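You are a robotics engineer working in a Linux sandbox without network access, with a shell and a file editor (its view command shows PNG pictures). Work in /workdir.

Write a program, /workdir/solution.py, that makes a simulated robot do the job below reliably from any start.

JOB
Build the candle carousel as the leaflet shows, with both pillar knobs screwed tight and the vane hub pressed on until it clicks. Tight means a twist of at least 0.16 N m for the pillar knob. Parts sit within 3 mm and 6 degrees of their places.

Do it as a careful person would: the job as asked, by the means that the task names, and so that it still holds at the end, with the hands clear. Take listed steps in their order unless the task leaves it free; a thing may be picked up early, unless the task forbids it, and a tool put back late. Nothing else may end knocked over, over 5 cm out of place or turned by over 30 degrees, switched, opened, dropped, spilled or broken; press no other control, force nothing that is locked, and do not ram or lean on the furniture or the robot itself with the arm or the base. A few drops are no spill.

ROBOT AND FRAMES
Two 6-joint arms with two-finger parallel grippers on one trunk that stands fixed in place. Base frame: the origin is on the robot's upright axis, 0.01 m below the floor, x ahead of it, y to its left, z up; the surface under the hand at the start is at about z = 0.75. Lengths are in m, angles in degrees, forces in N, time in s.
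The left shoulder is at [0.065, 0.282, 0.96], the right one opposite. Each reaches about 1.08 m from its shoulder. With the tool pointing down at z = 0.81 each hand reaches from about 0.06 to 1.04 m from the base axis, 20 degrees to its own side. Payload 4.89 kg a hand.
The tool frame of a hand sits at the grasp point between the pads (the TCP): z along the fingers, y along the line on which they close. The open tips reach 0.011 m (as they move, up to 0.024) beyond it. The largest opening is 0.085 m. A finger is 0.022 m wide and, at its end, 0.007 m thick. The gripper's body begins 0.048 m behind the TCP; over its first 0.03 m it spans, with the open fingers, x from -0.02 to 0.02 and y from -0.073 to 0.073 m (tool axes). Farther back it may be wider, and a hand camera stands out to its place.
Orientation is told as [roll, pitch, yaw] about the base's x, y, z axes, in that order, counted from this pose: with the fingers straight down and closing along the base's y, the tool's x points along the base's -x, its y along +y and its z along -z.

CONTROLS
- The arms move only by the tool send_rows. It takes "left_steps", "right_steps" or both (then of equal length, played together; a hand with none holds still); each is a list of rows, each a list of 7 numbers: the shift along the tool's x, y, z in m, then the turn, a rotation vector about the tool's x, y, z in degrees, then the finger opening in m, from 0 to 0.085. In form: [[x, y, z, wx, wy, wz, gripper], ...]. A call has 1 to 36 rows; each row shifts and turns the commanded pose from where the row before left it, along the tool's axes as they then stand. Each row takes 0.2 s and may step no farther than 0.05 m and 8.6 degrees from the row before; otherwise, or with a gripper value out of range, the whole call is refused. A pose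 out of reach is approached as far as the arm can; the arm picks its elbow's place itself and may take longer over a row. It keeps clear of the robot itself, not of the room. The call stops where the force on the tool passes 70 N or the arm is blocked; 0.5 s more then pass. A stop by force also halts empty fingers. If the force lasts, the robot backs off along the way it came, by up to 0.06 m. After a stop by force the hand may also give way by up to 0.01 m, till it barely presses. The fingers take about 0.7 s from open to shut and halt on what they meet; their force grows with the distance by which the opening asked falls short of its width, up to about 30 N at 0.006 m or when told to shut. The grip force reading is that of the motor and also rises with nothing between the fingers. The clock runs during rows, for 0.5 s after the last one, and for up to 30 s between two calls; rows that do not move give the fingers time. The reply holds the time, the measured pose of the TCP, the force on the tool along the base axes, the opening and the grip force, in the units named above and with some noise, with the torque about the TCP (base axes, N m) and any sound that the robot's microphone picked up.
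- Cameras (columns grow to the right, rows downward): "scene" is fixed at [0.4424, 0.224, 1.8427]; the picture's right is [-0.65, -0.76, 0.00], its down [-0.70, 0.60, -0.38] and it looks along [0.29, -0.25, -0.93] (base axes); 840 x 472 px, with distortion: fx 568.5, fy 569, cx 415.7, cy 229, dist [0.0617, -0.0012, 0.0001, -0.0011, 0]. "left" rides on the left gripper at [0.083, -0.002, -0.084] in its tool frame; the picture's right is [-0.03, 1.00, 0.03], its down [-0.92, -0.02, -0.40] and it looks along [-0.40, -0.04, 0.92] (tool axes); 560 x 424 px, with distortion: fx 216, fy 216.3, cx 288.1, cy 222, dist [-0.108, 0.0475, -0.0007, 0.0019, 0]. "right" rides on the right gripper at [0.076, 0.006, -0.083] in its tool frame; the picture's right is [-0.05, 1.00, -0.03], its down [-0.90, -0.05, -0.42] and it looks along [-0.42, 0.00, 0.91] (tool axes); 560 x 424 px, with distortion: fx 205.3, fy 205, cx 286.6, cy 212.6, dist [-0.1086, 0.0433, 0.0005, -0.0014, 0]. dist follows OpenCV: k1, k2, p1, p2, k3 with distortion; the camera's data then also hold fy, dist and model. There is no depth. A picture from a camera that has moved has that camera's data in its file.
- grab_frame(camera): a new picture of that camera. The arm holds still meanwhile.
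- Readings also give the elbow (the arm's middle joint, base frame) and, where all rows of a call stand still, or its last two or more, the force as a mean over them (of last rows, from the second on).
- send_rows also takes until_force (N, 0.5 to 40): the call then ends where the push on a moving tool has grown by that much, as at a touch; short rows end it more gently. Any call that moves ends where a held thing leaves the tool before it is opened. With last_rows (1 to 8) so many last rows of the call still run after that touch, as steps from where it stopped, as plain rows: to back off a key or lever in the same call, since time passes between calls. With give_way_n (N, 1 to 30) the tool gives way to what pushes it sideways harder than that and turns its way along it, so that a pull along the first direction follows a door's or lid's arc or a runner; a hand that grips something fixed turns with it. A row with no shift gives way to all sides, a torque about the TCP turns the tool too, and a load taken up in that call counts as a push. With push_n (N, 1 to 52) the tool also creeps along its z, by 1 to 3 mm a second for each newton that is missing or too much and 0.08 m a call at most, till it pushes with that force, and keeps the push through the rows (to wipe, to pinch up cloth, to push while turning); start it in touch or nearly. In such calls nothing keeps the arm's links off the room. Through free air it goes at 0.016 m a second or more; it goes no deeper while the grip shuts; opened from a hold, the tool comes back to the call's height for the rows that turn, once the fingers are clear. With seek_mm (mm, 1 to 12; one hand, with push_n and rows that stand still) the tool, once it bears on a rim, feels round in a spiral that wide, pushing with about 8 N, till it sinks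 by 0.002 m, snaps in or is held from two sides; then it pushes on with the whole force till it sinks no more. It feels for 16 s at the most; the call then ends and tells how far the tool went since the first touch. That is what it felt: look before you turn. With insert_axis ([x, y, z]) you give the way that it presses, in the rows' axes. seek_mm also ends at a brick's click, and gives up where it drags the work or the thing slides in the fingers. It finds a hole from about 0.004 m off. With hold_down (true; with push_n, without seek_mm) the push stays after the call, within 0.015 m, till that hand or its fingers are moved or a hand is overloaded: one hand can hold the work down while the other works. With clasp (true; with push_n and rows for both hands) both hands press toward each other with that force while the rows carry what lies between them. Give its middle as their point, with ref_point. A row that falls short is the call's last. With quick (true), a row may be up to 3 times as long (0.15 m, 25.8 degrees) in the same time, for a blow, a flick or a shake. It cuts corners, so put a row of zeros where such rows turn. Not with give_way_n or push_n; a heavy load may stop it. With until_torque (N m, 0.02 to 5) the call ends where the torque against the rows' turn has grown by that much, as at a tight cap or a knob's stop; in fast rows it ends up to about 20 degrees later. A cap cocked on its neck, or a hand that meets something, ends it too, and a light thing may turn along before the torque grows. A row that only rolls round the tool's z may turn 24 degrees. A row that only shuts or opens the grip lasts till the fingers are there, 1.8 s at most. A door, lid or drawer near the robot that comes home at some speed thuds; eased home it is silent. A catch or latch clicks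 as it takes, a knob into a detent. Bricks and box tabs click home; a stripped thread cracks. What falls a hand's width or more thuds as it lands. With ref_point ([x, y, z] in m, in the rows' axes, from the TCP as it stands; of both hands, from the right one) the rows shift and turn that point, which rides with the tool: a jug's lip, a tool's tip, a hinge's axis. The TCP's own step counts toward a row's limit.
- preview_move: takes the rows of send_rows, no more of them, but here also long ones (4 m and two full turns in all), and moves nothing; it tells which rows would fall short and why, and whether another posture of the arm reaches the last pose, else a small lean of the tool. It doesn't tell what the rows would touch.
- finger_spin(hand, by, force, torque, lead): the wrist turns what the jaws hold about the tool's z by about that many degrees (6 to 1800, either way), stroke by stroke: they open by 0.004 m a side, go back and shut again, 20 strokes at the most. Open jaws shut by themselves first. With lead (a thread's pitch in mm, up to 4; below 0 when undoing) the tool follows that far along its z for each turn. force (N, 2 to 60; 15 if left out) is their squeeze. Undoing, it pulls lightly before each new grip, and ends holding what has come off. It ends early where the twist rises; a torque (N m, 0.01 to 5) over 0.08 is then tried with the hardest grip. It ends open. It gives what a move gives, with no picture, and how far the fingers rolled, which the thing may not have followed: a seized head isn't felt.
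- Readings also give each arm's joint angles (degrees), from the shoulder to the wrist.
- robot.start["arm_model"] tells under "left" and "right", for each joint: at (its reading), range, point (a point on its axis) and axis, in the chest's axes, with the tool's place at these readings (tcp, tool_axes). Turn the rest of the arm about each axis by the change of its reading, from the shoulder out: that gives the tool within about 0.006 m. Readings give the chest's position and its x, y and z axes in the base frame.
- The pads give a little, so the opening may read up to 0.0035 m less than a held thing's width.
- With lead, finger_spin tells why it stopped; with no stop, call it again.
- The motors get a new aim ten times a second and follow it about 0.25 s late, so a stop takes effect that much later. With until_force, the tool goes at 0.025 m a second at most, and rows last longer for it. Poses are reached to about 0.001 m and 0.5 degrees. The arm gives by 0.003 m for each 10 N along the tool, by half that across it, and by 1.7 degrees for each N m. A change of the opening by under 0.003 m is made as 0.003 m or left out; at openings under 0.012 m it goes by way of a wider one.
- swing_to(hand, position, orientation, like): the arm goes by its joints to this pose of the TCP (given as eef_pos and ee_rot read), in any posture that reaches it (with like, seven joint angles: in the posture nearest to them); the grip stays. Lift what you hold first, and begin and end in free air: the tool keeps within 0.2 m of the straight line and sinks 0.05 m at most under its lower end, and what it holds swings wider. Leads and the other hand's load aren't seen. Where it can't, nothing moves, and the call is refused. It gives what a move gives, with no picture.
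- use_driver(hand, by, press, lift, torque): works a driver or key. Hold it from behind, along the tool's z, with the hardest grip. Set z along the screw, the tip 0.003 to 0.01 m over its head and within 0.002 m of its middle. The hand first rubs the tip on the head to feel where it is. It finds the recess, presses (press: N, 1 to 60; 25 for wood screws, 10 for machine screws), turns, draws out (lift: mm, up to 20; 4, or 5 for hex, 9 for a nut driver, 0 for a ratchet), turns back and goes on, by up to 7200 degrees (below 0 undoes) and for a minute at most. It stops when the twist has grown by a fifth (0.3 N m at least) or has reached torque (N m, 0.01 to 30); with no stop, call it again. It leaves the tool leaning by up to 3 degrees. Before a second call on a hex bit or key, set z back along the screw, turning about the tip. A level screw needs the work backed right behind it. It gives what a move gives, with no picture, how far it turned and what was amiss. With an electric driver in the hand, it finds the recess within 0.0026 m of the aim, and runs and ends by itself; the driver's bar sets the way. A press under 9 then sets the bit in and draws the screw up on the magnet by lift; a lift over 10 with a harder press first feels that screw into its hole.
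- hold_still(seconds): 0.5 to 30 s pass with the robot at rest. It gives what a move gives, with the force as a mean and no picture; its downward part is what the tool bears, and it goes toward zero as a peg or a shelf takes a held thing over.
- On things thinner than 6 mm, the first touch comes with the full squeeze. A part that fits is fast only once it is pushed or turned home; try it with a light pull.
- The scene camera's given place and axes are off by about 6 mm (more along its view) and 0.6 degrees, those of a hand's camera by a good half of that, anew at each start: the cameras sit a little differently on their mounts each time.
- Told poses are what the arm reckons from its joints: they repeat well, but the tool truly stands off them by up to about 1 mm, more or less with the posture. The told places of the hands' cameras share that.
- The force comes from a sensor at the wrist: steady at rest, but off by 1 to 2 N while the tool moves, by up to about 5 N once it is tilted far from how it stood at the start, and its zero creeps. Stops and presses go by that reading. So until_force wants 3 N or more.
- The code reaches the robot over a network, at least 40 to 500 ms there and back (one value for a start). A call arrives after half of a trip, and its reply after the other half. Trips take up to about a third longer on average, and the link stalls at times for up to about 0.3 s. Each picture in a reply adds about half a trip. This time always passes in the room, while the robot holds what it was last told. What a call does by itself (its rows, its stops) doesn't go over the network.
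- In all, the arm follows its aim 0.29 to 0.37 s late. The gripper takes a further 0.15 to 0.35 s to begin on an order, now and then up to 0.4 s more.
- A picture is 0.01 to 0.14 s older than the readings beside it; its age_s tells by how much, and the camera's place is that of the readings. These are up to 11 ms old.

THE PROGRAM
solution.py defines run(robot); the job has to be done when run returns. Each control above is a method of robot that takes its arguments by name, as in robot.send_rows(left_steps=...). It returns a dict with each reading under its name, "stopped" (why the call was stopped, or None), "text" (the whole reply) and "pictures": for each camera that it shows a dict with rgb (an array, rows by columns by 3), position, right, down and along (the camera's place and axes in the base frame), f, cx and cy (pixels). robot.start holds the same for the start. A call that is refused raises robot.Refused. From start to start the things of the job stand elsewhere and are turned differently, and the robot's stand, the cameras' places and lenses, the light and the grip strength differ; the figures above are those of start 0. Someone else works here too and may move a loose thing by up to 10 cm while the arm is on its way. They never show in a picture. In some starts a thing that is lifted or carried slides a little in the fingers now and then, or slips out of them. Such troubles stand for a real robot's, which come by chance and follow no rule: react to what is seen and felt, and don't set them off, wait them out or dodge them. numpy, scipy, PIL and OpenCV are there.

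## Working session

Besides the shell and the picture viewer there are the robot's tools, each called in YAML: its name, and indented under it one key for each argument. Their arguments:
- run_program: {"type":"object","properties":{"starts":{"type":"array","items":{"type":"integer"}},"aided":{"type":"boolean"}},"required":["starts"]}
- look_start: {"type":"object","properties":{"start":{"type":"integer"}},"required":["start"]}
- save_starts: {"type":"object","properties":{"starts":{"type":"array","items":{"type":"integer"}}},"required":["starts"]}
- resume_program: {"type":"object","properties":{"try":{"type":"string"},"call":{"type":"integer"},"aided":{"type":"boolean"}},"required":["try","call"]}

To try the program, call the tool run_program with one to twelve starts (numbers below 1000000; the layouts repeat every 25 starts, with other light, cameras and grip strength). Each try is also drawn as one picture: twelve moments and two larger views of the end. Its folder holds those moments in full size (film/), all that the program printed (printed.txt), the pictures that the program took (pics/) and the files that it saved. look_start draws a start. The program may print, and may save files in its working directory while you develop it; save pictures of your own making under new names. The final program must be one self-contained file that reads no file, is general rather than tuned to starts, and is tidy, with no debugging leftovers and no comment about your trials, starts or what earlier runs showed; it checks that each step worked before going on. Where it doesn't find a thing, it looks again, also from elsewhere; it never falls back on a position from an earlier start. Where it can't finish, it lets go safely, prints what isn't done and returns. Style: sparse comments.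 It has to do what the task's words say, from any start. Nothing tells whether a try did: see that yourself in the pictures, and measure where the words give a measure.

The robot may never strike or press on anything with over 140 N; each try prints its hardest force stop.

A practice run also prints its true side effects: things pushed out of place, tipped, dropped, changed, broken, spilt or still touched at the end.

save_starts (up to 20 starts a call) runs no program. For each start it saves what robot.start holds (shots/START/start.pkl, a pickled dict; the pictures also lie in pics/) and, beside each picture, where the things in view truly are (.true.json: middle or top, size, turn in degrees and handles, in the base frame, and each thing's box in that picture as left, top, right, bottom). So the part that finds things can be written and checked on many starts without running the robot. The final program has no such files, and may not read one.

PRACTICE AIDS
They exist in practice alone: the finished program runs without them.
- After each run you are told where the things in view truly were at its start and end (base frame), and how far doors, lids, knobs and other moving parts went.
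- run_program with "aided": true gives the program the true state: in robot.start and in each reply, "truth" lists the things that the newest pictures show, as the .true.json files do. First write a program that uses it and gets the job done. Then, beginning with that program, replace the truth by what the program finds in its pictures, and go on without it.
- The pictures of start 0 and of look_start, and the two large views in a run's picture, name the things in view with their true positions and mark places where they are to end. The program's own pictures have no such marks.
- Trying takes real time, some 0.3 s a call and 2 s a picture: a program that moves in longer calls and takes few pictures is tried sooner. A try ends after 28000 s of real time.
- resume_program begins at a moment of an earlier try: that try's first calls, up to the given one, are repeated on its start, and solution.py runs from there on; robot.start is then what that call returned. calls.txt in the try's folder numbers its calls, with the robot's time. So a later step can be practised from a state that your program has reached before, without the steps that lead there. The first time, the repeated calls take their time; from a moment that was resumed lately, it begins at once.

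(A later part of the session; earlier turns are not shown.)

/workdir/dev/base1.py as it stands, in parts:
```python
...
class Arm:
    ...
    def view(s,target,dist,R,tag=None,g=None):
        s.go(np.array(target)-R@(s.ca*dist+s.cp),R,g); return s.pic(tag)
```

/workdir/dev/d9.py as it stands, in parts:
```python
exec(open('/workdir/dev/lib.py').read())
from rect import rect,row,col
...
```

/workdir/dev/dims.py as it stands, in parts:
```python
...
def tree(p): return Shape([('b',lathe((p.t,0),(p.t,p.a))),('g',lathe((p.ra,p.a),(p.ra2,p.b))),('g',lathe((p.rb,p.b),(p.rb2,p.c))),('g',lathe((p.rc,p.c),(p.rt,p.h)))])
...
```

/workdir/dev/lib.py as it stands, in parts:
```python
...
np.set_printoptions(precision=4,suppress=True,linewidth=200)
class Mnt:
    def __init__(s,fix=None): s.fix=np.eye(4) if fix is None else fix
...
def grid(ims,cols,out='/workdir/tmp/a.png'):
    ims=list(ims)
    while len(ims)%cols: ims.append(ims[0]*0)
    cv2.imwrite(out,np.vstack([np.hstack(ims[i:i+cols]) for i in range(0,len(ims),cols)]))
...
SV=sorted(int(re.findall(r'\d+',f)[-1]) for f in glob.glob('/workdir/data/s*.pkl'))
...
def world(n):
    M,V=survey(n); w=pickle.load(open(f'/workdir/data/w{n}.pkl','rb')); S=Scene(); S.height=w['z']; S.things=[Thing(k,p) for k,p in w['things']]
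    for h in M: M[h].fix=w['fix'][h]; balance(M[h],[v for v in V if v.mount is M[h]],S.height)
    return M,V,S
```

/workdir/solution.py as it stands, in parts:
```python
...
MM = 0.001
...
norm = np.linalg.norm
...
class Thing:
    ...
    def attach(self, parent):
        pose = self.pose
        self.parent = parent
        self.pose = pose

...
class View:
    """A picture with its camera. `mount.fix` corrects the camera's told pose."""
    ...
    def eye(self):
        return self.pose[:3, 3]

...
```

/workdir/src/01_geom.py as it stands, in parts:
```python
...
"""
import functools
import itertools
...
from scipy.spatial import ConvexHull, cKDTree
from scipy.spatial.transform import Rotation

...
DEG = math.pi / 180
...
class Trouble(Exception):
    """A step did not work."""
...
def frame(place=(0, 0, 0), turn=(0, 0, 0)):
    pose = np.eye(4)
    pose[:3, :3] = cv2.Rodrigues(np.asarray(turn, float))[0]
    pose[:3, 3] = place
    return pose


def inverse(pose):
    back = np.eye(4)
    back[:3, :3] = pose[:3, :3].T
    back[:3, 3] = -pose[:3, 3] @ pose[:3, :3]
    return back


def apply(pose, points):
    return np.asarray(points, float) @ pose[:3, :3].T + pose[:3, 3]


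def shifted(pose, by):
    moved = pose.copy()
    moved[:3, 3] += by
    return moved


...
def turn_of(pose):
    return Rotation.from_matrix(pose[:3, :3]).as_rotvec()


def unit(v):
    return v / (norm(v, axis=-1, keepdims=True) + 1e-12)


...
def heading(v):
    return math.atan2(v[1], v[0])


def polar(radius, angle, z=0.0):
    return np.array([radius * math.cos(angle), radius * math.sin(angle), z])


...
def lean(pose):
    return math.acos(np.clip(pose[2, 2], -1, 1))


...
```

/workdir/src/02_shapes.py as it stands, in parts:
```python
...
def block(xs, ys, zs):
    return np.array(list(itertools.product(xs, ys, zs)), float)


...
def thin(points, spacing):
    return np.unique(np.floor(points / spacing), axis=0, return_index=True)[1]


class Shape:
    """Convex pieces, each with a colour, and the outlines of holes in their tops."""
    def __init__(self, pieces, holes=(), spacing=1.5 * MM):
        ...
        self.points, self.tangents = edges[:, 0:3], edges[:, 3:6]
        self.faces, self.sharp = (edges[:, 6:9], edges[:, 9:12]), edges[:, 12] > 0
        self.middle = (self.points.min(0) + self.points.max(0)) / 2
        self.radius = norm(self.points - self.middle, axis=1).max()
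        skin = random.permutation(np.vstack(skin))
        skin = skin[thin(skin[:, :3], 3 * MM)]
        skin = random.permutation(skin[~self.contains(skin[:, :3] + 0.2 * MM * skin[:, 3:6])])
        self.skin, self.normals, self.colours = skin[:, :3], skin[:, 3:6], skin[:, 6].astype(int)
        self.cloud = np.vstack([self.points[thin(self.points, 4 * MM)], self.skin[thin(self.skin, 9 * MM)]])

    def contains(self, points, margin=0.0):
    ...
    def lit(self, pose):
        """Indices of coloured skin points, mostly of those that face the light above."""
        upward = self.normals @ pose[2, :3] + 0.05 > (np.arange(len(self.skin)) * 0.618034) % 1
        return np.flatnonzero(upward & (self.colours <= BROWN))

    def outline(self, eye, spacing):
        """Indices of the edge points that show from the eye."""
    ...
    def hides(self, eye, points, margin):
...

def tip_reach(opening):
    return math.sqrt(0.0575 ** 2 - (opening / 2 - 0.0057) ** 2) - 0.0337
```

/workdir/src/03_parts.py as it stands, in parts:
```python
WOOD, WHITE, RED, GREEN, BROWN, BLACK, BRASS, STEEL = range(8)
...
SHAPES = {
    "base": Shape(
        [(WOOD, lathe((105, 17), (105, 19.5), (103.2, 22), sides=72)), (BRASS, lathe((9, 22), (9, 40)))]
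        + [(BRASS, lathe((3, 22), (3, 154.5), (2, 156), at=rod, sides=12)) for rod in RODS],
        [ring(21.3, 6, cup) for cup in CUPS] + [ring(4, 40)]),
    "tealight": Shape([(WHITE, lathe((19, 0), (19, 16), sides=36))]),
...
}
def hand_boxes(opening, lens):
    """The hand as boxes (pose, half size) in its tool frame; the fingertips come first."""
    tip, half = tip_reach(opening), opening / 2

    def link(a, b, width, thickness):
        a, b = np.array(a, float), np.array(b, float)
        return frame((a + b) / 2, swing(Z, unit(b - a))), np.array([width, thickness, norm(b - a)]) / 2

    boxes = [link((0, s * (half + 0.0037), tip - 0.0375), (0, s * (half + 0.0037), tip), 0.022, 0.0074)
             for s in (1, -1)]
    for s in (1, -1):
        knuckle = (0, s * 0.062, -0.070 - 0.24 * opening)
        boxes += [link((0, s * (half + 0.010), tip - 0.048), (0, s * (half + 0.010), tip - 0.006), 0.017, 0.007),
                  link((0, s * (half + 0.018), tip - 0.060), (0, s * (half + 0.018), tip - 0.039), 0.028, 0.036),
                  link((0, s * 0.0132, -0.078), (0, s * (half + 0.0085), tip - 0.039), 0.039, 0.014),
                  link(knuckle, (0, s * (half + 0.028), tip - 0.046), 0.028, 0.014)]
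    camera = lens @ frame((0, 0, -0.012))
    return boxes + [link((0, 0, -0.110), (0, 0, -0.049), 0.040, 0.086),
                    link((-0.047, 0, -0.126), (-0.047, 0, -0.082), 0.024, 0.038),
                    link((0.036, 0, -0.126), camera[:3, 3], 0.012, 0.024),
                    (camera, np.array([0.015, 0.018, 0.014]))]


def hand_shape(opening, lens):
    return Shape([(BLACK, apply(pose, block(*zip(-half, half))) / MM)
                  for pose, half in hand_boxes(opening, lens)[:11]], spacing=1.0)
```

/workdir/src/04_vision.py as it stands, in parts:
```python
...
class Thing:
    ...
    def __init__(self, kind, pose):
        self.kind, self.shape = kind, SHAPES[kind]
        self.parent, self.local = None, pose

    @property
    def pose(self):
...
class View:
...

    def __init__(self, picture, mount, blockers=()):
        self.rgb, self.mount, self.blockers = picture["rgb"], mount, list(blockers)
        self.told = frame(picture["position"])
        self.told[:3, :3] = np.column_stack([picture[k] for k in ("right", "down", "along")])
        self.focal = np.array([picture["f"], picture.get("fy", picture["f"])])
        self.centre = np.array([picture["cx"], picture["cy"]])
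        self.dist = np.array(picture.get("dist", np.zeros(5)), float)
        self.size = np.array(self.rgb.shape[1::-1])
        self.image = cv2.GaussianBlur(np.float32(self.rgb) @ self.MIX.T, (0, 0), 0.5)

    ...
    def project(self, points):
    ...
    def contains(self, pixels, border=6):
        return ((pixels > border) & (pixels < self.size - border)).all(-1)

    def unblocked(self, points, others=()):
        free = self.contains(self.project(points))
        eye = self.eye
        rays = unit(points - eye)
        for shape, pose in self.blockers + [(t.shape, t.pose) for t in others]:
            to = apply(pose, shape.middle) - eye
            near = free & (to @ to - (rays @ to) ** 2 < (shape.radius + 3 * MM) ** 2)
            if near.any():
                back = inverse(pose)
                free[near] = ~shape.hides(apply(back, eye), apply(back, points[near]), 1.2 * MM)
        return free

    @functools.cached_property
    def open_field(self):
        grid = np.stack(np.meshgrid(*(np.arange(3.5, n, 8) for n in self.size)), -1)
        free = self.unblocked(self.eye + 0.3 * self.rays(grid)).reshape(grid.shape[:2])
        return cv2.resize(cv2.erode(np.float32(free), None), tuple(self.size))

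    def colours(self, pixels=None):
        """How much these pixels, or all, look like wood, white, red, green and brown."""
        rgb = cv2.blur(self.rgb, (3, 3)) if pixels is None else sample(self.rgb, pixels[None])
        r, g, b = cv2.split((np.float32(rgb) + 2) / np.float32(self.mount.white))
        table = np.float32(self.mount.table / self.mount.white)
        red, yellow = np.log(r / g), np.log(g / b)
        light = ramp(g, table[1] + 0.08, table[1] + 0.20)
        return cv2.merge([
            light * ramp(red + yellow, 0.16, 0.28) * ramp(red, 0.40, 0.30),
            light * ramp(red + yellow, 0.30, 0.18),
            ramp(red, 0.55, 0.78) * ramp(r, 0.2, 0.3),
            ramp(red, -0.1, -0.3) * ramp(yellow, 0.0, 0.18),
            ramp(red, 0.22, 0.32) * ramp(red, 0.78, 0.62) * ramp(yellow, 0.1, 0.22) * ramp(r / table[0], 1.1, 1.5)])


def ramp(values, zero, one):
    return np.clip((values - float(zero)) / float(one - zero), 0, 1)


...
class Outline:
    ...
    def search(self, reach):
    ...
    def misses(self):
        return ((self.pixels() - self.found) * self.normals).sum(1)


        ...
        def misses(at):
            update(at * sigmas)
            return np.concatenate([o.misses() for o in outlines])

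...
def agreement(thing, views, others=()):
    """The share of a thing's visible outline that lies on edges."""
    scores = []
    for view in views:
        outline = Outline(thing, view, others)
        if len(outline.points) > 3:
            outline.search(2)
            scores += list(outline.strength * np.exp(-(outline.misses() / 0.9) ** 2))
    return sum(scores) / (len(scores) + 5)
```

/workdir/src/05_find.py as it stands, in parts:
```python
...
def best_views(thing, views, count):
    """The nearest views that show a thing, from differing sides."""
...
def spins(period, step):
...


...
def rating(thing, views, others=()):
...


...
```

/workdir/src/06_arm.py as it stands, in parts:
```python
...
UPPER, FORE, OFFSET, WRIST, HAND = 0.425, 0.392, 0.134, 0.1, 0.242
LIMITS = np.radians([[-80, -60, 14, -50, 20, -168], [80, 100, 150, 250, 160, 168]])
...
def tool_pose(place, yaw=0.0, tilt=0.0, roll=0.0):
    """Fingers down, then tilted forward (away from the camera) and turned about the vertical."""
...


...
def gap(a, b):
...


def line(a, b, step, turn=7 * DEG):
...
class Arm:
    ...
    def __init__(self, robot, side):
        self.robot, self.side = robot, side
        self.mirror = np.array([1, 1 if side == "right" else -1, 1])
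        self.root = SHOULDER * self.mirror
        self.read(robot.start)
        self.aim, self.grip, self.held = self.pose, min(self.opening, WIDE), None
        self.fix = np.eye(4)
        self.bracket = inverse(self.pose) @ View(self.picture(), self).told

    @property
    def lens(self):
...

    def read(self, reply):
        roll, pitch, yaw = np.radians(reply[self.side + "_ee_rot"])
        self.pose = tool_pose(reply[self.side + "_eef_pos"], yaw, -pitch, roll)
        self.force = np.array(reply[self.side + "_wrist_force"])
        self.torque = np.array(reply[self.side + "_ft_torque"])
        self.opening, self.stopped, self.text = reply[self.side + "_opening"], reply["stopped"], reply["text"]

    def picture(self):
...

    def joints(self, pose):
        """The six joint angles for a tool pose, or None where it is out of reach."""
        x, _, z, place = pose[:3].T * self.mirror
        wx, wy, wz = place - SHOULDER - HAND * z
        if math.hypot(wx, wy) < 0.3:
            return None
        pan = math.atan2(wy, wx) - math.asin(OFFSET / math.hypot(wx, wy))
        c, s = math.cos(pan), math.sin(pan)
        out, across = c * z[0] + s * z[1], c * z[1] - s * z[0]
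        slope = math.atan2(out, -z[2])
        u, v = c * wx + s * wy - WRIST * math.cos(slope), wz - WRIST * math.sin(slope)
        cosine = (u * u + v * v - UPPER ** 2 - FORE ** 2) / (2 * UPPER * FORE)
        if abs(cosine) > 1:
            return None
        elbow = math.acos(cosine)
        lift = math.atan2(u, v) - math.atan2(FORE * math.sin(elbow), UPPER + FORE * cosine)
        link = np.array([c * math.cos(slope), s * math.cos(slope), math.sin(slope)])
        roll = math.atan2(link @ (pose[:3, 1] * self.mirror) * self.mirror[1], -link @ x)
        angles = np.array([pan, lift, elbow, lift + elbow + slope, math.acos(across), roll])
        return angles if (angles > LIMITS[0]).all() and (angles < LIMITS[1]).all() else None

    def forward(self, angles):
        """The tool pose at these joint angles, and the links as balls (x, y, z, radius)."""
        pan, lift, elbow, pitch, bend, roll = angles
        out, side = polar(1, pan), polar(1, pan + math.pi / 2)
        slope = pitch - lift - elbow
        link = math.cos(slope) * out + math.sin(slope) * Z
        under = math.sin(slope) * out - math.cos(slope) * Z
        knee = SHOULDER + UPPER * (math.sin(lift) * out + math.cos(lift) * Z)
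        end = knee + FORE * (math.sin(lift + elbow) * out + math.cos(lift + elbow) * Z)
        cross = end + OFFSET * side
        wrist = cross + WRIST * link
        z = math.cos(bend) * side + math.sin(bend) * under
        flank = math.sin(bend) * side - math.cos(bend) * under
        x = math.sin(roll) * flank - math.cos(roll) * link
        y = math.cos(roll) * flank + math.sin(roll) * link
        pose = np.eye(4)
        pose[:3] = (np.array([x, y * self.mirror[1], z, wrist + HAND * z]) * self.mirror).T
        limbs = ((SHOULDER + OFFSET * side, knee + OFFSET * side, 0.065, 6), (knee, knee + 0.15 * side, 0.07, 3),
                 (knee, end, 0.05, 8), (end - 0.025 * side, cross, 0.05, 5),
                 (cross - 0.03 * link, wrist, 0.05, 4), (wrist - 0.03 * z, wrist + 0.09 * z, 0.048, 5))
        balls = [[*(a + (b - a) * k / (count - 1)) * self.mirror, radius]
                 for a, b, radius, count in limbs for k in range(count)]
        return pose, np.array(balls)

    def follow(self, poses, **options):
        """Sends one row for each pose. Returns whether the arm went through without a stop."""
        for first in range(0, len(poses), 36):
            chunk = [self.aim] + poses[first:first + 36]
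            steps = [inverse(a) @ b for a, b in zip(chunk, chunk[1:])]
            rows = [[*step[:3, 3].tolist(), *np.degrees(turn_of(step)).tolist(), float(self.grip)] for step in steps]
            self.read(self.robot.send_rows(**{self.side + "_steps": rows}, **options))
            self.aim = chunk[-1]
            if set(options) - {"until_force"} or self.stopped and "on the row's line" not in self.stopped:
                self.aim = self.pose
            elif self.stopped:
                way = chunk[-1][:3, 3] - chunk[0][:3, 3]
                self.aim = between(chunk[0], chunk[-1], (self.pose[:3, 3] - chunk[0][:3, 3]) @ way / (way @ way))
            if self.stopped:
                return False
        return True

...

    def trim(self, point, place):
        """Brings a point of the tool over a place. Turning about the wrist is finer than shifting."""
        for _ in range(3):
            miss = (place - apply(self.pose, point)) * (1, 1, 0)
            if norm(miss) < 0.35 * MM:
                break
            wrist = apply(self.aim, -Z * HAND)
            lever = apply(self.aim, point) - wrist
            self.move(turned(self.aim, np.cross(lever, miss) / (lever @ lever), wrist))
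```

View /workdir/tmp/a.png

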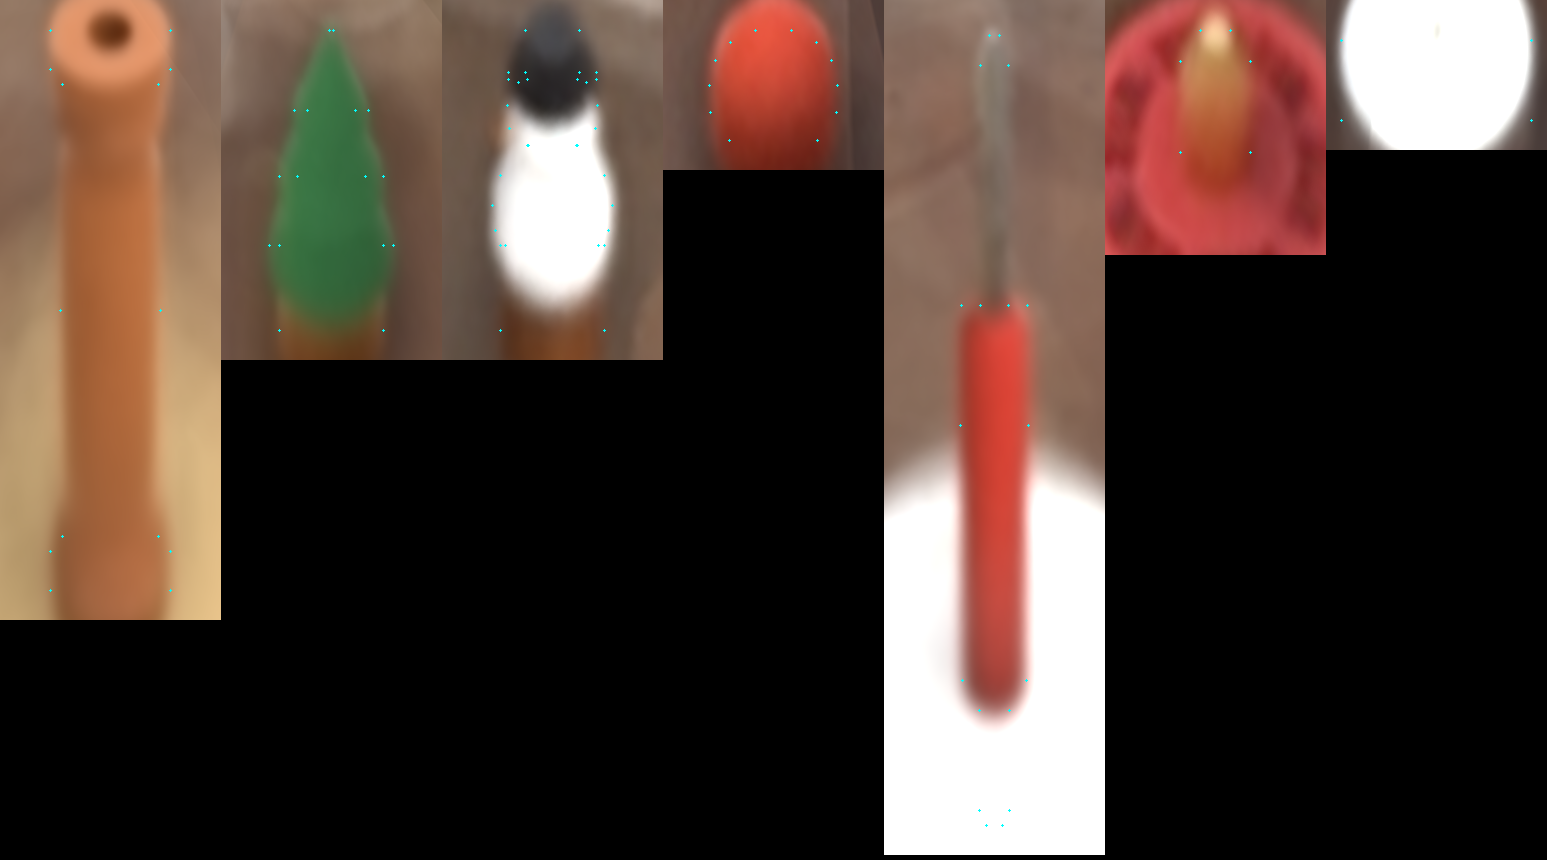

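```bash
cd /workdir/dev; python3 - <<'E'
p='/workdir/src/04_vision.py'; s=open(p).read()
s=s.replace('''            light * ramp(red + yellow, 0.16, 0.28) * ramp(red, 0.40, 0.30),''','''            light * np.maximum(ramp(red + yellow, 0.16, 0.28), 0.8 * np.float32(rgb[..., 0] > 248))
            * ramp(red, 0.40, 0.30),''')
s=s.replace('''            outline.search(2)
            scores += list(outline.strength * np.exp(-(outline.misses() / 0.9) ** 2))''','''            slack = 0.7 + 0.3 * MM * view.focal[0] / norm(view.eye - thing.middle)
            outline.search(2)
            scores += list(outline.strength * np.exp(-(outline.misses() / slack) ** 2))''')
s=s.replace('''    def __init__(self, picture, mount, blockers=()):
        self.rgb, self.mount, self.blockers = picture["rgb"], mount, list(blockers)''','''    def __init__(self, picture, mount, blockers=(), balls=np.zeros((0, 4))):
        self.rgb, self.mount, self.blockers, self.balls = picture["rgb"], mount, list(blockers), balls''')
a=s.index('    def unblocked('); b=s.index('    @functools.cached_property')
s=s[:a]+'''    def unblocked(self, points, others=()):
        solids = self.blockers + [(t.shape, t.pose) for t in others]
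        return self.contains(self.project(points)) & in_sight(self.eye, points, solids, self.balls)

'''+s[b:]
s=s.replace('''def ramp(''','''def in_sight(eye, points, solids, balls):
    rays, to = unit(points - eye), balls[:, :3] - eye
    along = np.clip(rays @ to.T, 0, norm(points - eye, axis=-1, keepdims=True))
    free = ((to * to).sum(1) - 2 * along * (rays @ to.T) + along ** 2 > balls[:, 3] ** 2).all(-1)
    for shape, pose in solids:
        to = apply(pose, shape.middle) - eye
        near = free & (to @ to - (rays @ to) ** 2 < (shape.radius + 3 * MM) ** 2)
        if near.any():
            back = inverse(pose)
            free[near] = ~shape.hides(apply(back, eye), apply(back, points[near]), 1.2 * MM)
    return free


def ramp(''')
s=s.replace('''        self.parent, self.local = None, pose
''','''        self.parent, self.local = None, pose
        self.rating, self.lost = 0.0, False
''')
open(p,'w').write(s)
E
cat > t1.py <<'E'
exec(open('lib.py').read())
R={k:[[],[]] for k in KIT}; rg=np.random.default_rng(0); posts=[]
for n in SV:
    M,V,S=world(n)
    for t in S.things:
        p0=t.pose; O=[u for u in S.things if u is not t]
        for j in(0,1):
          for v in V[::1+j]:
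            t.pose=shifted(p0,polar(rg.uniform(.02,.08),rg.uniform(0,7))*j)
            if norm(v.eye-t.middle)<.4 and v.unblocked(apply(t.pose,t.shape.skin[t.shape.lit(t.pose)[:24]]),O).mean()>.8:
                R[t.kind][j].append(rating(t,[v],O))
        t.pose=p0
for k in R: print(k,len(R[k][0]),np.percentile(R[k][0],[0,1,5,50]).round(2),np.percentile(R[k][1],[50,90,99]).round(2))
ims=[]
for n in(118,120,107,106):
    M,V,S=world(n); t=S.all('stand')[0]
    for v in best_views(t,V,6):
        if abs(unit(v.eye-t.middle)@t.pose[:3,0])>.3:
            ys=np.arange(-100,100,.5)*MM; zs=np.arange(60,0,-.5)*MM
            ims.append(cv2.remap(v.rgb,np.float32(v.project(apply(t.pose,zs[:,None,None]*Z+ys[None,:,None]*Y))),None,cv2.INTER_CUBIC)[:,:,::-1])
grid(ims[:9],3)
E
python3 t1.py
```

```text
base 129 [0.55 0.61 0.66 0.75] [0.11 0.16 0.19]Traceback (most recent call last):
  File "/workdir/dev/t1.py", line 13, in <module>
    for k in R: print(k,len(R[k][0]),np.percentile(R[k][0],[0,1,5,50]).round(2),np.percentile(R[k][1],[50,90,99]).round(2))
                                                                                ~~~~~~~~~~~~~^^^^^^^^^^^^^^^^^^^^
    return _quantile_unchecked(
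        a, q, axis, out, overwrite_input, method, keepdims, weights)
    return _ureduce(a,
                    func=_quantile_ureduce_func,
    ...<5 lines>...
                    overwrite_input=overwrite_input,
                    method=method)
    r = func(a, **kwargs)
    result = _quantile(arr,
                       quantiles=q,
    ...<2 lines>...
                       out=out,
                       weights=wgt)
    slices_having_nans = np.isnan(arr[-1, ...])
                                  ~~~^^^^^^^^^
IndexError: index -1 is out of bounds for axis 0 with size 0
```

View /workdir/tmp/a.png

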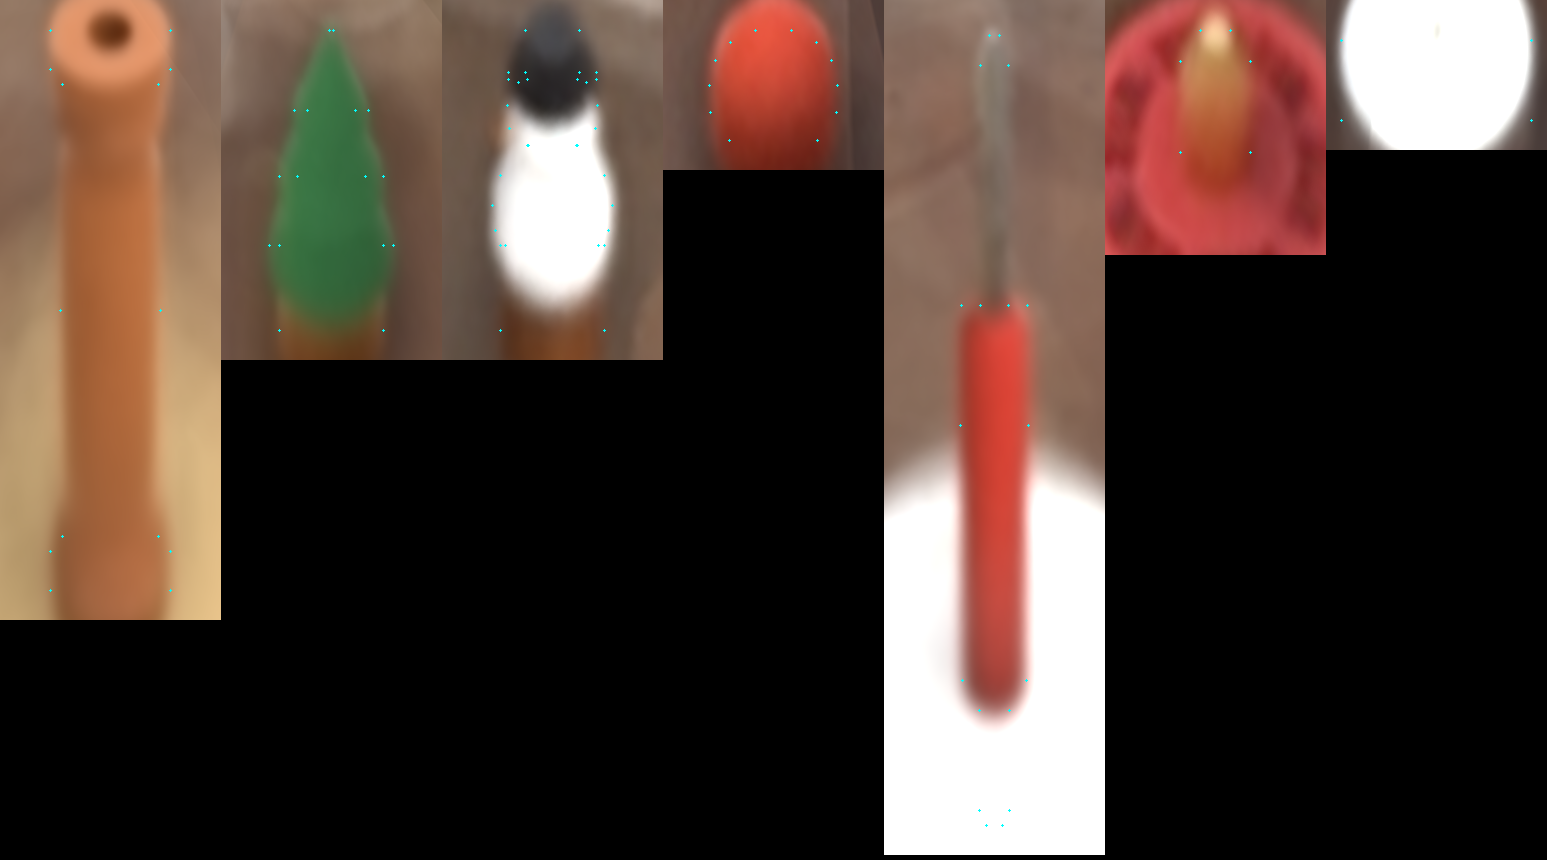

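```bash
cd /workdir/dev; sed -i 's/^for k in R: print/del R["leaflet"],R["stand"]\nfor k in R: print/' t1.py; python3 t1.py 2>&1 | tail -14
```

```text
base 129 [0.55 0.61 0.66 0.75] [0.11 0.16 0.19]
turntable 71 [0.48 0.48 0.59 0.68] [0.07 0.1  0.16]
pillar 171 [0.23 0.3  0.41 0.59] [0.03 0.07 0.25]
rack 153 [0.5  0.52 0.57 0.74] [0.03 0.08 0.22]
crossbar 71 [0.6  0.62 0.64 0.79] [0.02 0.09 0.15]
tealight 292 [0.41 0.5  0.57 0.67] [0.01 0.04 0.08]
hub 72 [0.67 0.7  0.72 0.79] [0.02 0.11 0.22]
knob 143 [0.38 0.49 0.57 0.73] [0.   0.03 0.06]
tree 180 [0.25 0.35 0.41 0.53] [0.01 0.03 0.07]
snowman 80 [0.01 0.13 0.33 0.52] [0.01 0.04 0.07]
vane 454 [0.36 0.57 0.63 0.78] [0.03 0.09 0.18]
```

View /workdir/tmp/a.png

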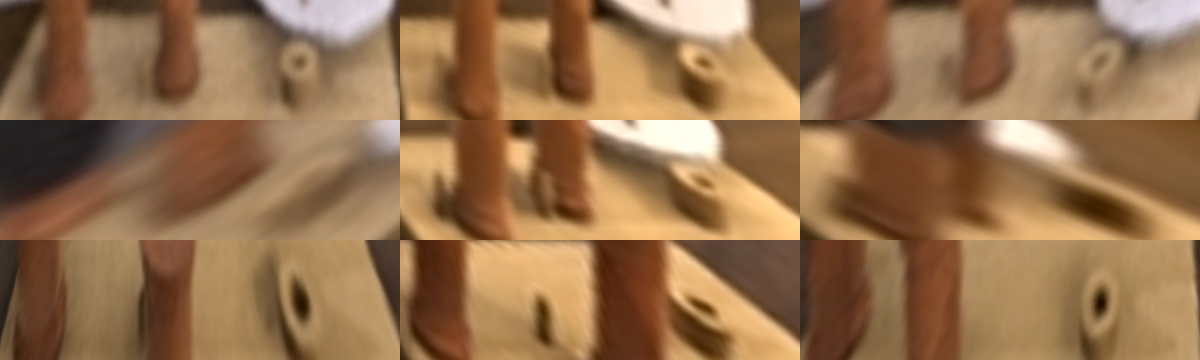

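```bash
cd /workdir/src; python3 - <<'E'
p='/workdir/src/02_shapes.py'; s=open(p).read()
s=s.replace('''        self.cloud = np.vstack([self.points[thin(self.points, 4 * MM)], self.skin[thin(self.skin, 9 * MM)]])
''','''        cloud = np.vstack([self.points[self.sharp], self.skin])
        self.cloud = cloud[thin(cloud, min(8 * MM, 3 * MM + self.radius / 40))]
''')
a=s.index('def tip_reach'); tip=s[a:].strip(); s=s[:a].rstrip()+'\n'
open(p,'w').write(s)
p='/workdir/src/03_parts.py'; s=open(p).read()
s='\n\n'+s.lstrip()
s=s.replace('''}
def hand_boxes''','''}
STAND_PEGS = block([0], (-78, -50, -29, 29, 50, 78), (20, 27, 34)) * MM
SHAPES["stand"].cloud = np.vstack([SHAPES["stand"].cloud, STAND_PEGS])


'''+tip+'''


def hand_boxes''')
s=s.replace('''def hand_shape(opening, lens):
    return Shape([(BLACK, apply(pose, block(*zip(-half, half))) / MM)
                  for pose, half in hand_boxes(opening, lens)[:11]], spacing=1.0)
''','''class Hand:
    """The hand at one opening."""

    def __init__(self, opening, lens):
        boxes = hand_boxes(opening, lens)
        self.axes = np.hstack([pose[:3, :3] for pose, _ in boxes])
        self.middles = np.hstack([pose[:3, 3] @ pose[:3, :3] for pose, _ in boxes])
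        self.halves = np.hstack([half for _, half in boxes])
        self.corners = np.array([apply(pose, block(*zip(-half, half))) for pose, half in boxes])

    @functools.cached_property
    def shape(self):
        return Shape([(BLACK, corners / MM) for corners in self.corners[:12]], spacing=1.0)

    def gaps(self, points):
        outside = abs(self.axes.T @ points.T - self.middles[:, None]) - self.halves[:, None]
        return outside.reshape(len(self.corners), 3, len(points)).max(1).min(1, initial=0.025)
''')
open(p,'w').write(s.rstrip()+'\n')
p='/workdir/src/06_arm.py'; s=open(p).read()
s=s.replace('''        self.bracket = inverse(self.pose) @ View(self.picture(), self).told
''','''        self.bracket = inverse(self.pose) @ View(self.picture(), self).told
        self.hands = {}
''')
s=s.replace('''    def read(self''','''    def hand(self, opening):
        key = round(opening / MM)
        if key not in self.hands:
            self.hands[key] = Hand(key * MM, self.bracket)
        return self.hands[key]

    def read(self''')
s=s.replace('''        balls = [[*(a + (b - a) * k / (count - 1)) * self.mirror, radius]
                 for a, b, radius, count in limbs for k in range(count)]
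        return pose, np.array(balls)
''','''        starts, ends, radii, counts = zip(*limbs)
        shares = np.array([[k / (count - 1)] for count in counts for k in range(count)])
        centres = np.repeat(starts, counts, 0) * (1 - shares) + np.repeat(ends, counts, 0) * shares
        return pose, np.column_stack([centres * self.mirror, np.repeat(radii, counts)])

    def body(self, pose):
        """Balls round the links, the camera, the hand and what it holds."""
        parts = [(self.lens[:3, 3], 0.035), (-Z * 0.08, 0.08), (-Z * 0.015, 0.03 + self.opening / 2)]
        if self.held:
            parts.append((apply(self.held.local, self.held.shape.middle), self.held.shape.radius))
        links = self.forward(self.joints(pose, strict=False))[1]
        return np.vstack([links] + [[*apply(pose, centre), radius] for centre, radius in parts])

    def glide(self, start, end, step=0.04, turn=8.3 * DEG):
        """Poses on the way that is straight in the joints' angles."""
        a, b = self.joints(start, strict=False), self.joints(end, strict=False)
        count = len(line(start, end, step, turn))
        while True:
            poses = [self.forward(a + (b - a) * k / count)[0] for k in range(1, count)] + [end]
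            excess = np.max([np.divide(gap(p, q), (step, turn)) for p, q in zip([start] + poses, poses)])
            if excess <= 1:
                return poses
            count = math.ceil(count * excess)
''')
s=s.replace('''    def joints(self, pose):''','''    def joints(self, pose, strict=True):''')
s=s.replace('''        if math.hypot(wx, wy) < 0.3:
''','''        if strict and math.hypot(wx, wy) < 0.3:
''')
s=s.replace('''        cosine = (u * u + v * v - UPPER ** 2 - FORE ** 2) / (2 * UPPER * FORE)
        if abs(cosine) > 1:
            return None
''','''        cosine = min(1, (u * u + v * v - UPPER ** 2 - FORE ** 2) / (2 * UPPER * FORE))
''')
s=s.replace('return angles if (angles > LIMITS[0]).all() and (angles < LIMITS[1]).all() else None','return angles if not strict or ((angles > LIMITS[0]) & (angles < LIMITS[1])).all() else None')
s=s.replace('math.acos(across)','math.acos(np.clip(across, -1, 1))')
s=s.replace('''            if self.stopped:
                return False
''','''            if self.held and self.opening < 2.5 * MM:
                thing = self.let_go()
                thing.lost = True
                raise Trouble(f"the {thing.kind} slipped out of the fingers")
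            if self.stopped:
                return False
''')
s=s.replace('''    def trim(''','''    def let_go(self):
        thing, self.held = self.held, None
        thing.attach(None)
        return thing

    def trim(''')
open(p,'w').write(s)
p='/workdir/dev/lib.py'; s=open(p).read()
s=s.replace("class Mnt:","hand_shape=lambda g,l:Hand(g,l).shape\nclass Mnt:")
open(p,'w').write(s)
p='/workdir/src/01_geom.py'; s=open(p).read()
s=s.replace('''    return Rotation.from_matrix(pose[:3, :3]).as_rotvec()''','''    return Rotation.from_matrix(pose[:3, :3]).as_rotvec()''')
open(p,'w').write(s)
E
cat > 07_plan.py <<'E'


# ---------------------------------------------------------------- planning

class Grasp:
    """A tool pose in a thing's axes. The pads meet `depth` behind their tips and reach down to `floor`."""

    def __init__(self, width, depth, tilt, floor=0.0, at=(0, 0, 0), turn=np.eye(4), play=14, cost=0.0, final=True):
        corner = np.clip(11 - depth, 0, 4) * np.sign(tilt)
        below = depth * math.cos(tilt * DEG) + (11 - abs(corner)) * math.sin(abs(tilt) * DEG)
        at = np.array([*at[:2], max(at[2], floor + below) if floor else at[2]])
        self.pad = np.array([corner * MM, 0, tip_reach(width * MM) - depth * MM])
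        self.pose = frame(at * MM) @ turn @ tool_pose((0, 0, 0), 0, tilt * DEG) @ frame(-self.pad)
        self.width, self.wide, self.final = width * MM, (width + play) * MM, final
        self.cost = cost + (tilt / 45) ** 2 + 0.15 * max(0, 14 - play)


def all_grasps(kind):
    for tilt, play in itertools.product((0, 12, 25, 35, 45, 55, 65, 78), (14, 8)):
        for tilt in {tilt, -tilt}:
            grasp = functools.partial(Grasp, tilt=tilt, play=play)
            if kind == "tealight":
                yield grasp(38, 7, floor=8.3, final=abs(tilt) < 30)
                yield grasp(38, 8, floor=3, final=False)
            elif kind == "turntable":
                yield grasp(14, 10, at=Z * 98)
                yield grasp(14, 14, at=Z * 85)
                yield grasp(14, 9, at=Z * 70, cost=0.5)
            elif kind == "tree":
                yield grasp(24.8, 11, floor=3, at=Z * 18)
            elif kind == "snowman":
                yield grasp(24.2, 12, at=Z * 24)
            elif kind == "pillar":
                yield grasp(21, 16, at=Z * 80)
                yield grasp(21, 14, at=Z * 56)
                yield grasp(21, 9, at=Z * 70, cost=0.5)
            elif kind == "crossbar":
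                yield grasp(24.4, 7, floor=2.6, final=abs(tilt) < 20)
            elif kind == "knob":
                yield grasp(25.4, 9, floor=2.6, final=tilt == 0)
            elif kind == "hub":
                yield grasp(14, 9, floor=16.4, final=tilt == 0)
            elif kind == "base" and abs(tilt) < 50 and play > 10:
                yield from (grasp(18, 8, floor=24.3, turn=turn) for turn in spins(180, 15))
            elif kind == "vane" and abs(tilt) < 60:
                grasp = functools.partial(grasp, play=play / 2 + 4)
                for flip in spins(360, 180):
                    yield grasp(11.8, 6, floor=3, at=X * 14, turn=flip, final=abs(tilt) < 40)
                    yield grasp(11.8, 6, floor=5, at=X * 14, turn=flip, cost=0.6, final=abs(tilt) < 40)
                    for roll, skew in itertools.product(range(0, 360, 45), (0, -12, 12)):
                        yield grasp(16.7 if roll % 90 else 11.8, 3.5, at=(18, 0, 5.9), final=False,
                                    turn=frame(turn=X * (roll + skew) * DEG) @ flip,
                                    cost=1 + abs(skew) / 20 + roll % 90 / 90)


@functools.cache
def grasps(kind, arm):
    """The grasps in which only the pads come near the thing, the best first."""
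    found = []
    for grasp in all_grasps(kind):
        gaps = [arm.hand(opening).gaps(apply(inverse(backed(grasp.pose, by)), SHAPES[kind].cloud))[2:].min()
                for opening, by in ((grasp.width, 0), (grasp.wide, 0), (grasp.wide, 0.03), (grasp.wide, 0.06))]
        if min(gaps) > (4 if kind == "base" else 1) * MM:
            found.append(grasp)
    return sorted(found, key=lambda grasp: grasp.cost)


@functools.cache
def symmetries(kind):
    return {"vane": [np.eye(4)], "crossbar": spins(360, 180), "base": spins(360, 180)}.get(kind, spins(360, 15))


def backed(pose, by=0.06):
    return pose @ frame(-Z * by)


def cheapest(options):
    return min((option for option in options if option and option[0] < math.inf),
               key=lambda option: option[0], default=None)


Move = collections.namedtuple("Move", "cost arm thing grasp hold goal")
NEEDED = np.array([0.4, 0.4] + [1, 3, 3, 3] * 2 + [3, 5, 5, 8, 8]) * MM
TRANSIT = 16 * MM


class Space:
    """The table and the things on it as obstacles."""

    def __init__(self, scene, without=None, shunned=()):
        self.height, self.shunned, self.costs = scene.height, shunned, {}
        self.points = np.vstack([[[0, 0, -9]]] + [apply(t.pose, t.shape.cloud)
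                                                  for t in scene.things if t is not without and not t.lost])
        self.tree = cKDTree(self.points)

    def gaps(self, arm, pose, opening):
        """The room round each box of the hand and, last, round the links."""
        hand = arm.hand(opening)
        near = self.points[self.tree.query_ball_point(apply(pose, (0.015, 0, -0.06)), 0.125, return_sorted=False)]
        boxes = np.minimum(hand.gaps(apply(inverse(pose), near)), apply(pose, hand.corners)[..., 2].min(1) - self.height)
        balls = arm.forward(arm.joints(pose, strict=False))[1][9:]
        links = np.minimum(self.tree.query(balls[:, :3], distance_upper_bound=0.1)[0], balls[:, 2] - self.height)
        return np.append(boxes, (links - balls[:, 3]).min())

    def room(self, arm, pose):
        """The room round the arm with what it holds."""
        room = self.gaps(arm, pose, max(arm.grip, arm.opening)).min()
        if arm.held:
            load = apply(pose @ arm.held.local, arm.held.shape.cloud[::2])
            room = min(room, load[:, 2].min() - self.height, self.tree.query(load, distance_upper_bound=0.03)[0].min())
        return room

    def cost(self, arm, pose, grasp, rise):
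        """How awkward it is to open or shut here, with the thing coming or going from `rise` above."""
        key = arm, pose.round(6).tobytes(), grasp.wide, rise
        if key not in self.costs:
            self.costs[key] = self.awkwardness(arm, pose, grasp, rise)
        return self.costs[key]

    def awkwardness(self, arm, pose, grasp, rise):
        angles = []
        for end in (pose, shifted(pose, Z * rise), backed(pose)):
            angles.append(arm.joints(end))
            if angles[-1] is None or abs(angles[-1][5]) > 160 * DEG:
                return math.inf
        stations = [(backed(pose, by), grasp.wide) for by in (0, 0.02, 0.04, 0.06)]
        stations += [(shifted(pose, Z * by), grasp.width) for by in np.linspace(0, rise, 2 + int(rise / 0.03))]
        gaps = math.inf
        for station in stations:
            gaps = np.minimum(gaps, self.gaps(arm, *station) - NEEDED)
            if gaps.min() < 0:
                return math.inf
        angles = np.array(angles) / DEG
        strain = ramp(angles[:, 2].min(), 32, 14) + ramp(abs(angles[0, 4] - 90), 35, 70) + abs(angles[0, 5]) / 600
        failures = sum(gap(pose, other)[0] < 0.012 and gap(pose, other)[1] < 12 * DEG for other in self.shunned)
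        return strain + 0.6 * (ramp(gaps, 0.01, 0) ** 2).sum() + failures

    def delivery(self, arm, kind, grasp, hold, goals, rise):
        """(cost, goal) for a thing that is held by the tool pose `hold` in its axes."""
        return cheapest((self.cost(arm, goal @ spin @ hold, grasp, rise), goal @ spin)
                        for goal in goals for spin in symmetries(kind))

    def move(self, arms, thing, start, lift, goals, rise, final):
        """The best way to take a thing at `start` and bring it to one of the goals, or None."""
        best = None
        if len(symmetries(thing.kind)) > 2 and 20 * DEG < lean(start):
            level = frame(turn=Z * heading(start[2, :3]))
        else:
            level = np.eye(4)
        options = [(grasp, arm) for arm in arms for grasp in grasps(thing.kind, arm) if grasp.final or not final]
        for grasp, arm in sorted(options, key=lambda option: option[0].cost):
            if best and grasp.cost > (best.cost + best.grasp.cost) / 2:
                break
            holds = [level @ spin @ grasp.pose for spin in symmetries(thing.kind)]
            take = cheapest((self.cost(arm, start @ hold, grasp, lift), hold) for hold in holds)
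            put = take and self.delivery(arm, thing.kind, grasp, grasp.pose, goals, rise)
            if put:
                goal = put[1] @ grasp.pose @ inverse(take[1])
                best = cheapest([best, Move(grasp.cost + take[0] + put[0], arm, thing, grasp, take[1], goal)])
        return best

    def covers(self, thing):
        points = apply(inverse(thing.pose), self.points[self.tree.query_ball_point(thing.middle, 0.1)])
        points = points[~thing.shape.contains(points, 2 * MM)]
        return any(thing.shape.contains(points - thing.pose[2, :3] * by * MM, 2 * MM).any() for by in range(4, 40, 4))

    def ladder(self, arm, pose):
        """Poses that lead up and away from this one, drawn toward the shoulder as the reach demands."""
        inward = unit((arm.root - pose[:3, 3]) * (1, 1, 0))
        rungs, room = [pose], self.room(arm, pose)
        while rungs[-1][2, 3] < self.height + 0.36 and len(rungs) < 20:
            for way in (Z, Z + inward / 2, -pose[:3, 2], Z + 2 * inward):
                rung = shifted(rungs[-1], unit(way) * 0.02)
                if arm.joints(rung) is not None and (more := self.room(arm, rung)) > min(room - MM, 6 * MM):
                    break
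            else:
                break
            rungs, room = rungs + [rung], more
        return rungs

    def route(self, arm, goal, lowest=0.0, balls=None):
        """Legs of poses that lead the arm to the goal, clear of the things and of the other arm's balls."""
        def clear(a, b):
            poses = [a] + arm.glide(a, b, 0.025)
            return (all(self.room(arm, pose) > TRANSIT for pose in [b] + poses[::3] + poses[1::3] + poses[2::3])
                    and apart(arm, poses, balls))

        def corners(rungs):
            ways = unit(np.diff([rung[:3, 3] for rung in rungs], axis=0))
            return [rung for k, rung in enumerate(rungs[1:]) if k + 1 == len(ways) or ways[k] @ ways[k + 1] < 0.999]

        def nearer(pose):
            place = arm.root + unit((pose[:3, 3] - arm.root) * (1, 1, 0)) * 0.62
            return shifted(pose, (*place[:2], self.height + 0.33) - pose[:3, 3])

        ladders = self.ladder(arm, arm.aim), self.ladder(arm, goal)
        for detour, level in itertools.product((0, 1), np.arange(lowest, 0.38, 0.03) + self.height):
            up, down = (rungs[:1 + sum(rung[2, 3] < level for rung in rungs)] for rungs in ladders)
            stops = [up[-1]] + [nearer(up[-1]), nearer(down[-1])] * detour + [down[-1]]
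            if (all(arm.joints(stop) is not None for stop in stops[1:])
                    and all(clear(a, b) for a, b in zip(stops, stops[1:])) and apart(arm, up[1:] + down, balls)):
                return [corners(up)] + [[stop] for stop in stops[1:]] + [corners(down[::-1])]
        return None


def apart(arm, poses, balls, margin=0.02):
    return balls is None or all(
        (cdist(own[:, :3], balls[:, :3]) - own[:, 3:] - balls[:, 3]).min() > margin for own in map(arm.body, poses))


def outlooks(arm, point, slopes, distances):
    """(tool pose, line of sight) from which the hand's camera looks past the fingers at a point."""
    for yaw, slope, flipped in itertools.product(np.arange(0, 360, 20) * DEG, np.radians(slopes), (0, 1)):
        pose = tool_pose((0, 0, 0), *((yaw + math.pi, slope - 80 * DEG) if flipped else (yaw, 75 * DEG - slope)))
        for distance in distances:
            sight = polar(math.cos(slope), yaw, -math.sin(slope)) * distance
            outlook = shifted(pose, point - sight - apply(pose, arm.lens[:3, 3]))
            if arm.joints(outlook) is not None:
                yield outlook, sight


class Floor:
    """The table from above: the room round each spot of the part that is known to be table."""

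    CELL = 5 * MM

    def __init__(self, outline, obstacles):
        self.low = outline.min(0) - 0.15
        size = tuple(self.cells(outline.max(0) + 0.15))
        table = cv2.fillConvexPoly(np.zeros(size, np.uint8), cv2.convexHull(self.cells(outline)[:, ::-1].copy()), 1)
        self.spots = np.argwhere(table[::2, ::2]) * 2 * self.CELL + self.low
        cells = self.cells(obstacles[:, :2])
        free = np.ones(size, np.uint8)
        free[tuple(cells[((cells >= 0) & (cells < size)).all(1)].T)] = 0
        self.map = cv2.distanceTransform(free, cv2.DIST_L2, 5) * self.CELL * table

    def cells(self, places):
        return ((places - self.low) / self.CELL).round().astype(np.int32)

    def room(self, footprint):
        """For each spot, the room round these points when they are laid on it."""
        footprint = footprint[thin(footprint[:, :2], 8 * MM), :2]
        return self.map[tuple(self.cells(self.spots[:, None] + footprint).T)].min(0)
E
sed -i 's/^import functools/import collections\nimport functools/; s/^from scipy.spatial.transform/from scipy.spatial.distance import cdist\nfrom scipy.spatial.transform/' 01_geom.py
grep -h "stopped" -r ../runs/01[4-9]*/calls.txt | cut -c1-300 | sort | uniq | head -5; grep -rh "finger_spin\|twist\|strokes" ../runs/0[12]*/printed.txt | cut -c1-260 | head -12; grep -l finger_spin ../runs/*/solution.py
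```

```text
spin [ 0.8497 -0.066   0.9238] F [ 0.3 -0.2  1. ] [ 0.03  0.07 -0.01] g 0.0381  ['fingers rolled: 1060.0', 'strokes: 7']
spin [ 0.8499 -0.0668  0.9202] F [ 0.6 -0.2  0.9] [ 0.03  0.1  -0.01] g 0.0381  ['fingers rolled: 900.0', 'strokes: 6']
spin [0.682  0.2729 1.1743] F [-2.5  1.9 -1.4] [ 0.2   0.07 -0.11] g 0.0 nothing ['fingers rolled: 0.0', 'strokes: 0', 'stopped: the jaws are shut, and hold nothing']
593.8 the twist at the wrist rose to the torque asked for [-179.9    0.2  177.2]
spin [ 0.849  -0.0657  0.9221] F [-0.4 -0.2  0.9] [ 0.03 -0.03 -0.02] g 0.0381 to the torque asked for ['fingers rolled: 224.0', 'strokes: 4', 'stopped: the twist at the wrist rose to the torque asked for']
spin [0.7783 0.0638 0.9222] F [-0.5 -0.3  0.8] [ 0.03 -0.06 -0.03] g 0.0375  ['fingers rolled: 1090.0', 'strokes: 7']
692.3 the twist at the wrist rose to the torque asked for [-179.8    0.   151.3]
spin [0.7775 0.0647 0.9221] F [-0.5 -0.8  1. ] [ 0.11 -0.05  0.01] g 0.0381 to the torque asked for ['fingers rolled: 130.0', 'strokes: 3', 'stopped: the twist at the wrist rose to the torque asked for']
../runs/015_start0/solution.py
../runs/016_start0/solution.py
../runs/017_start0/solution.py
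../runs/018_start0/solution.py
```

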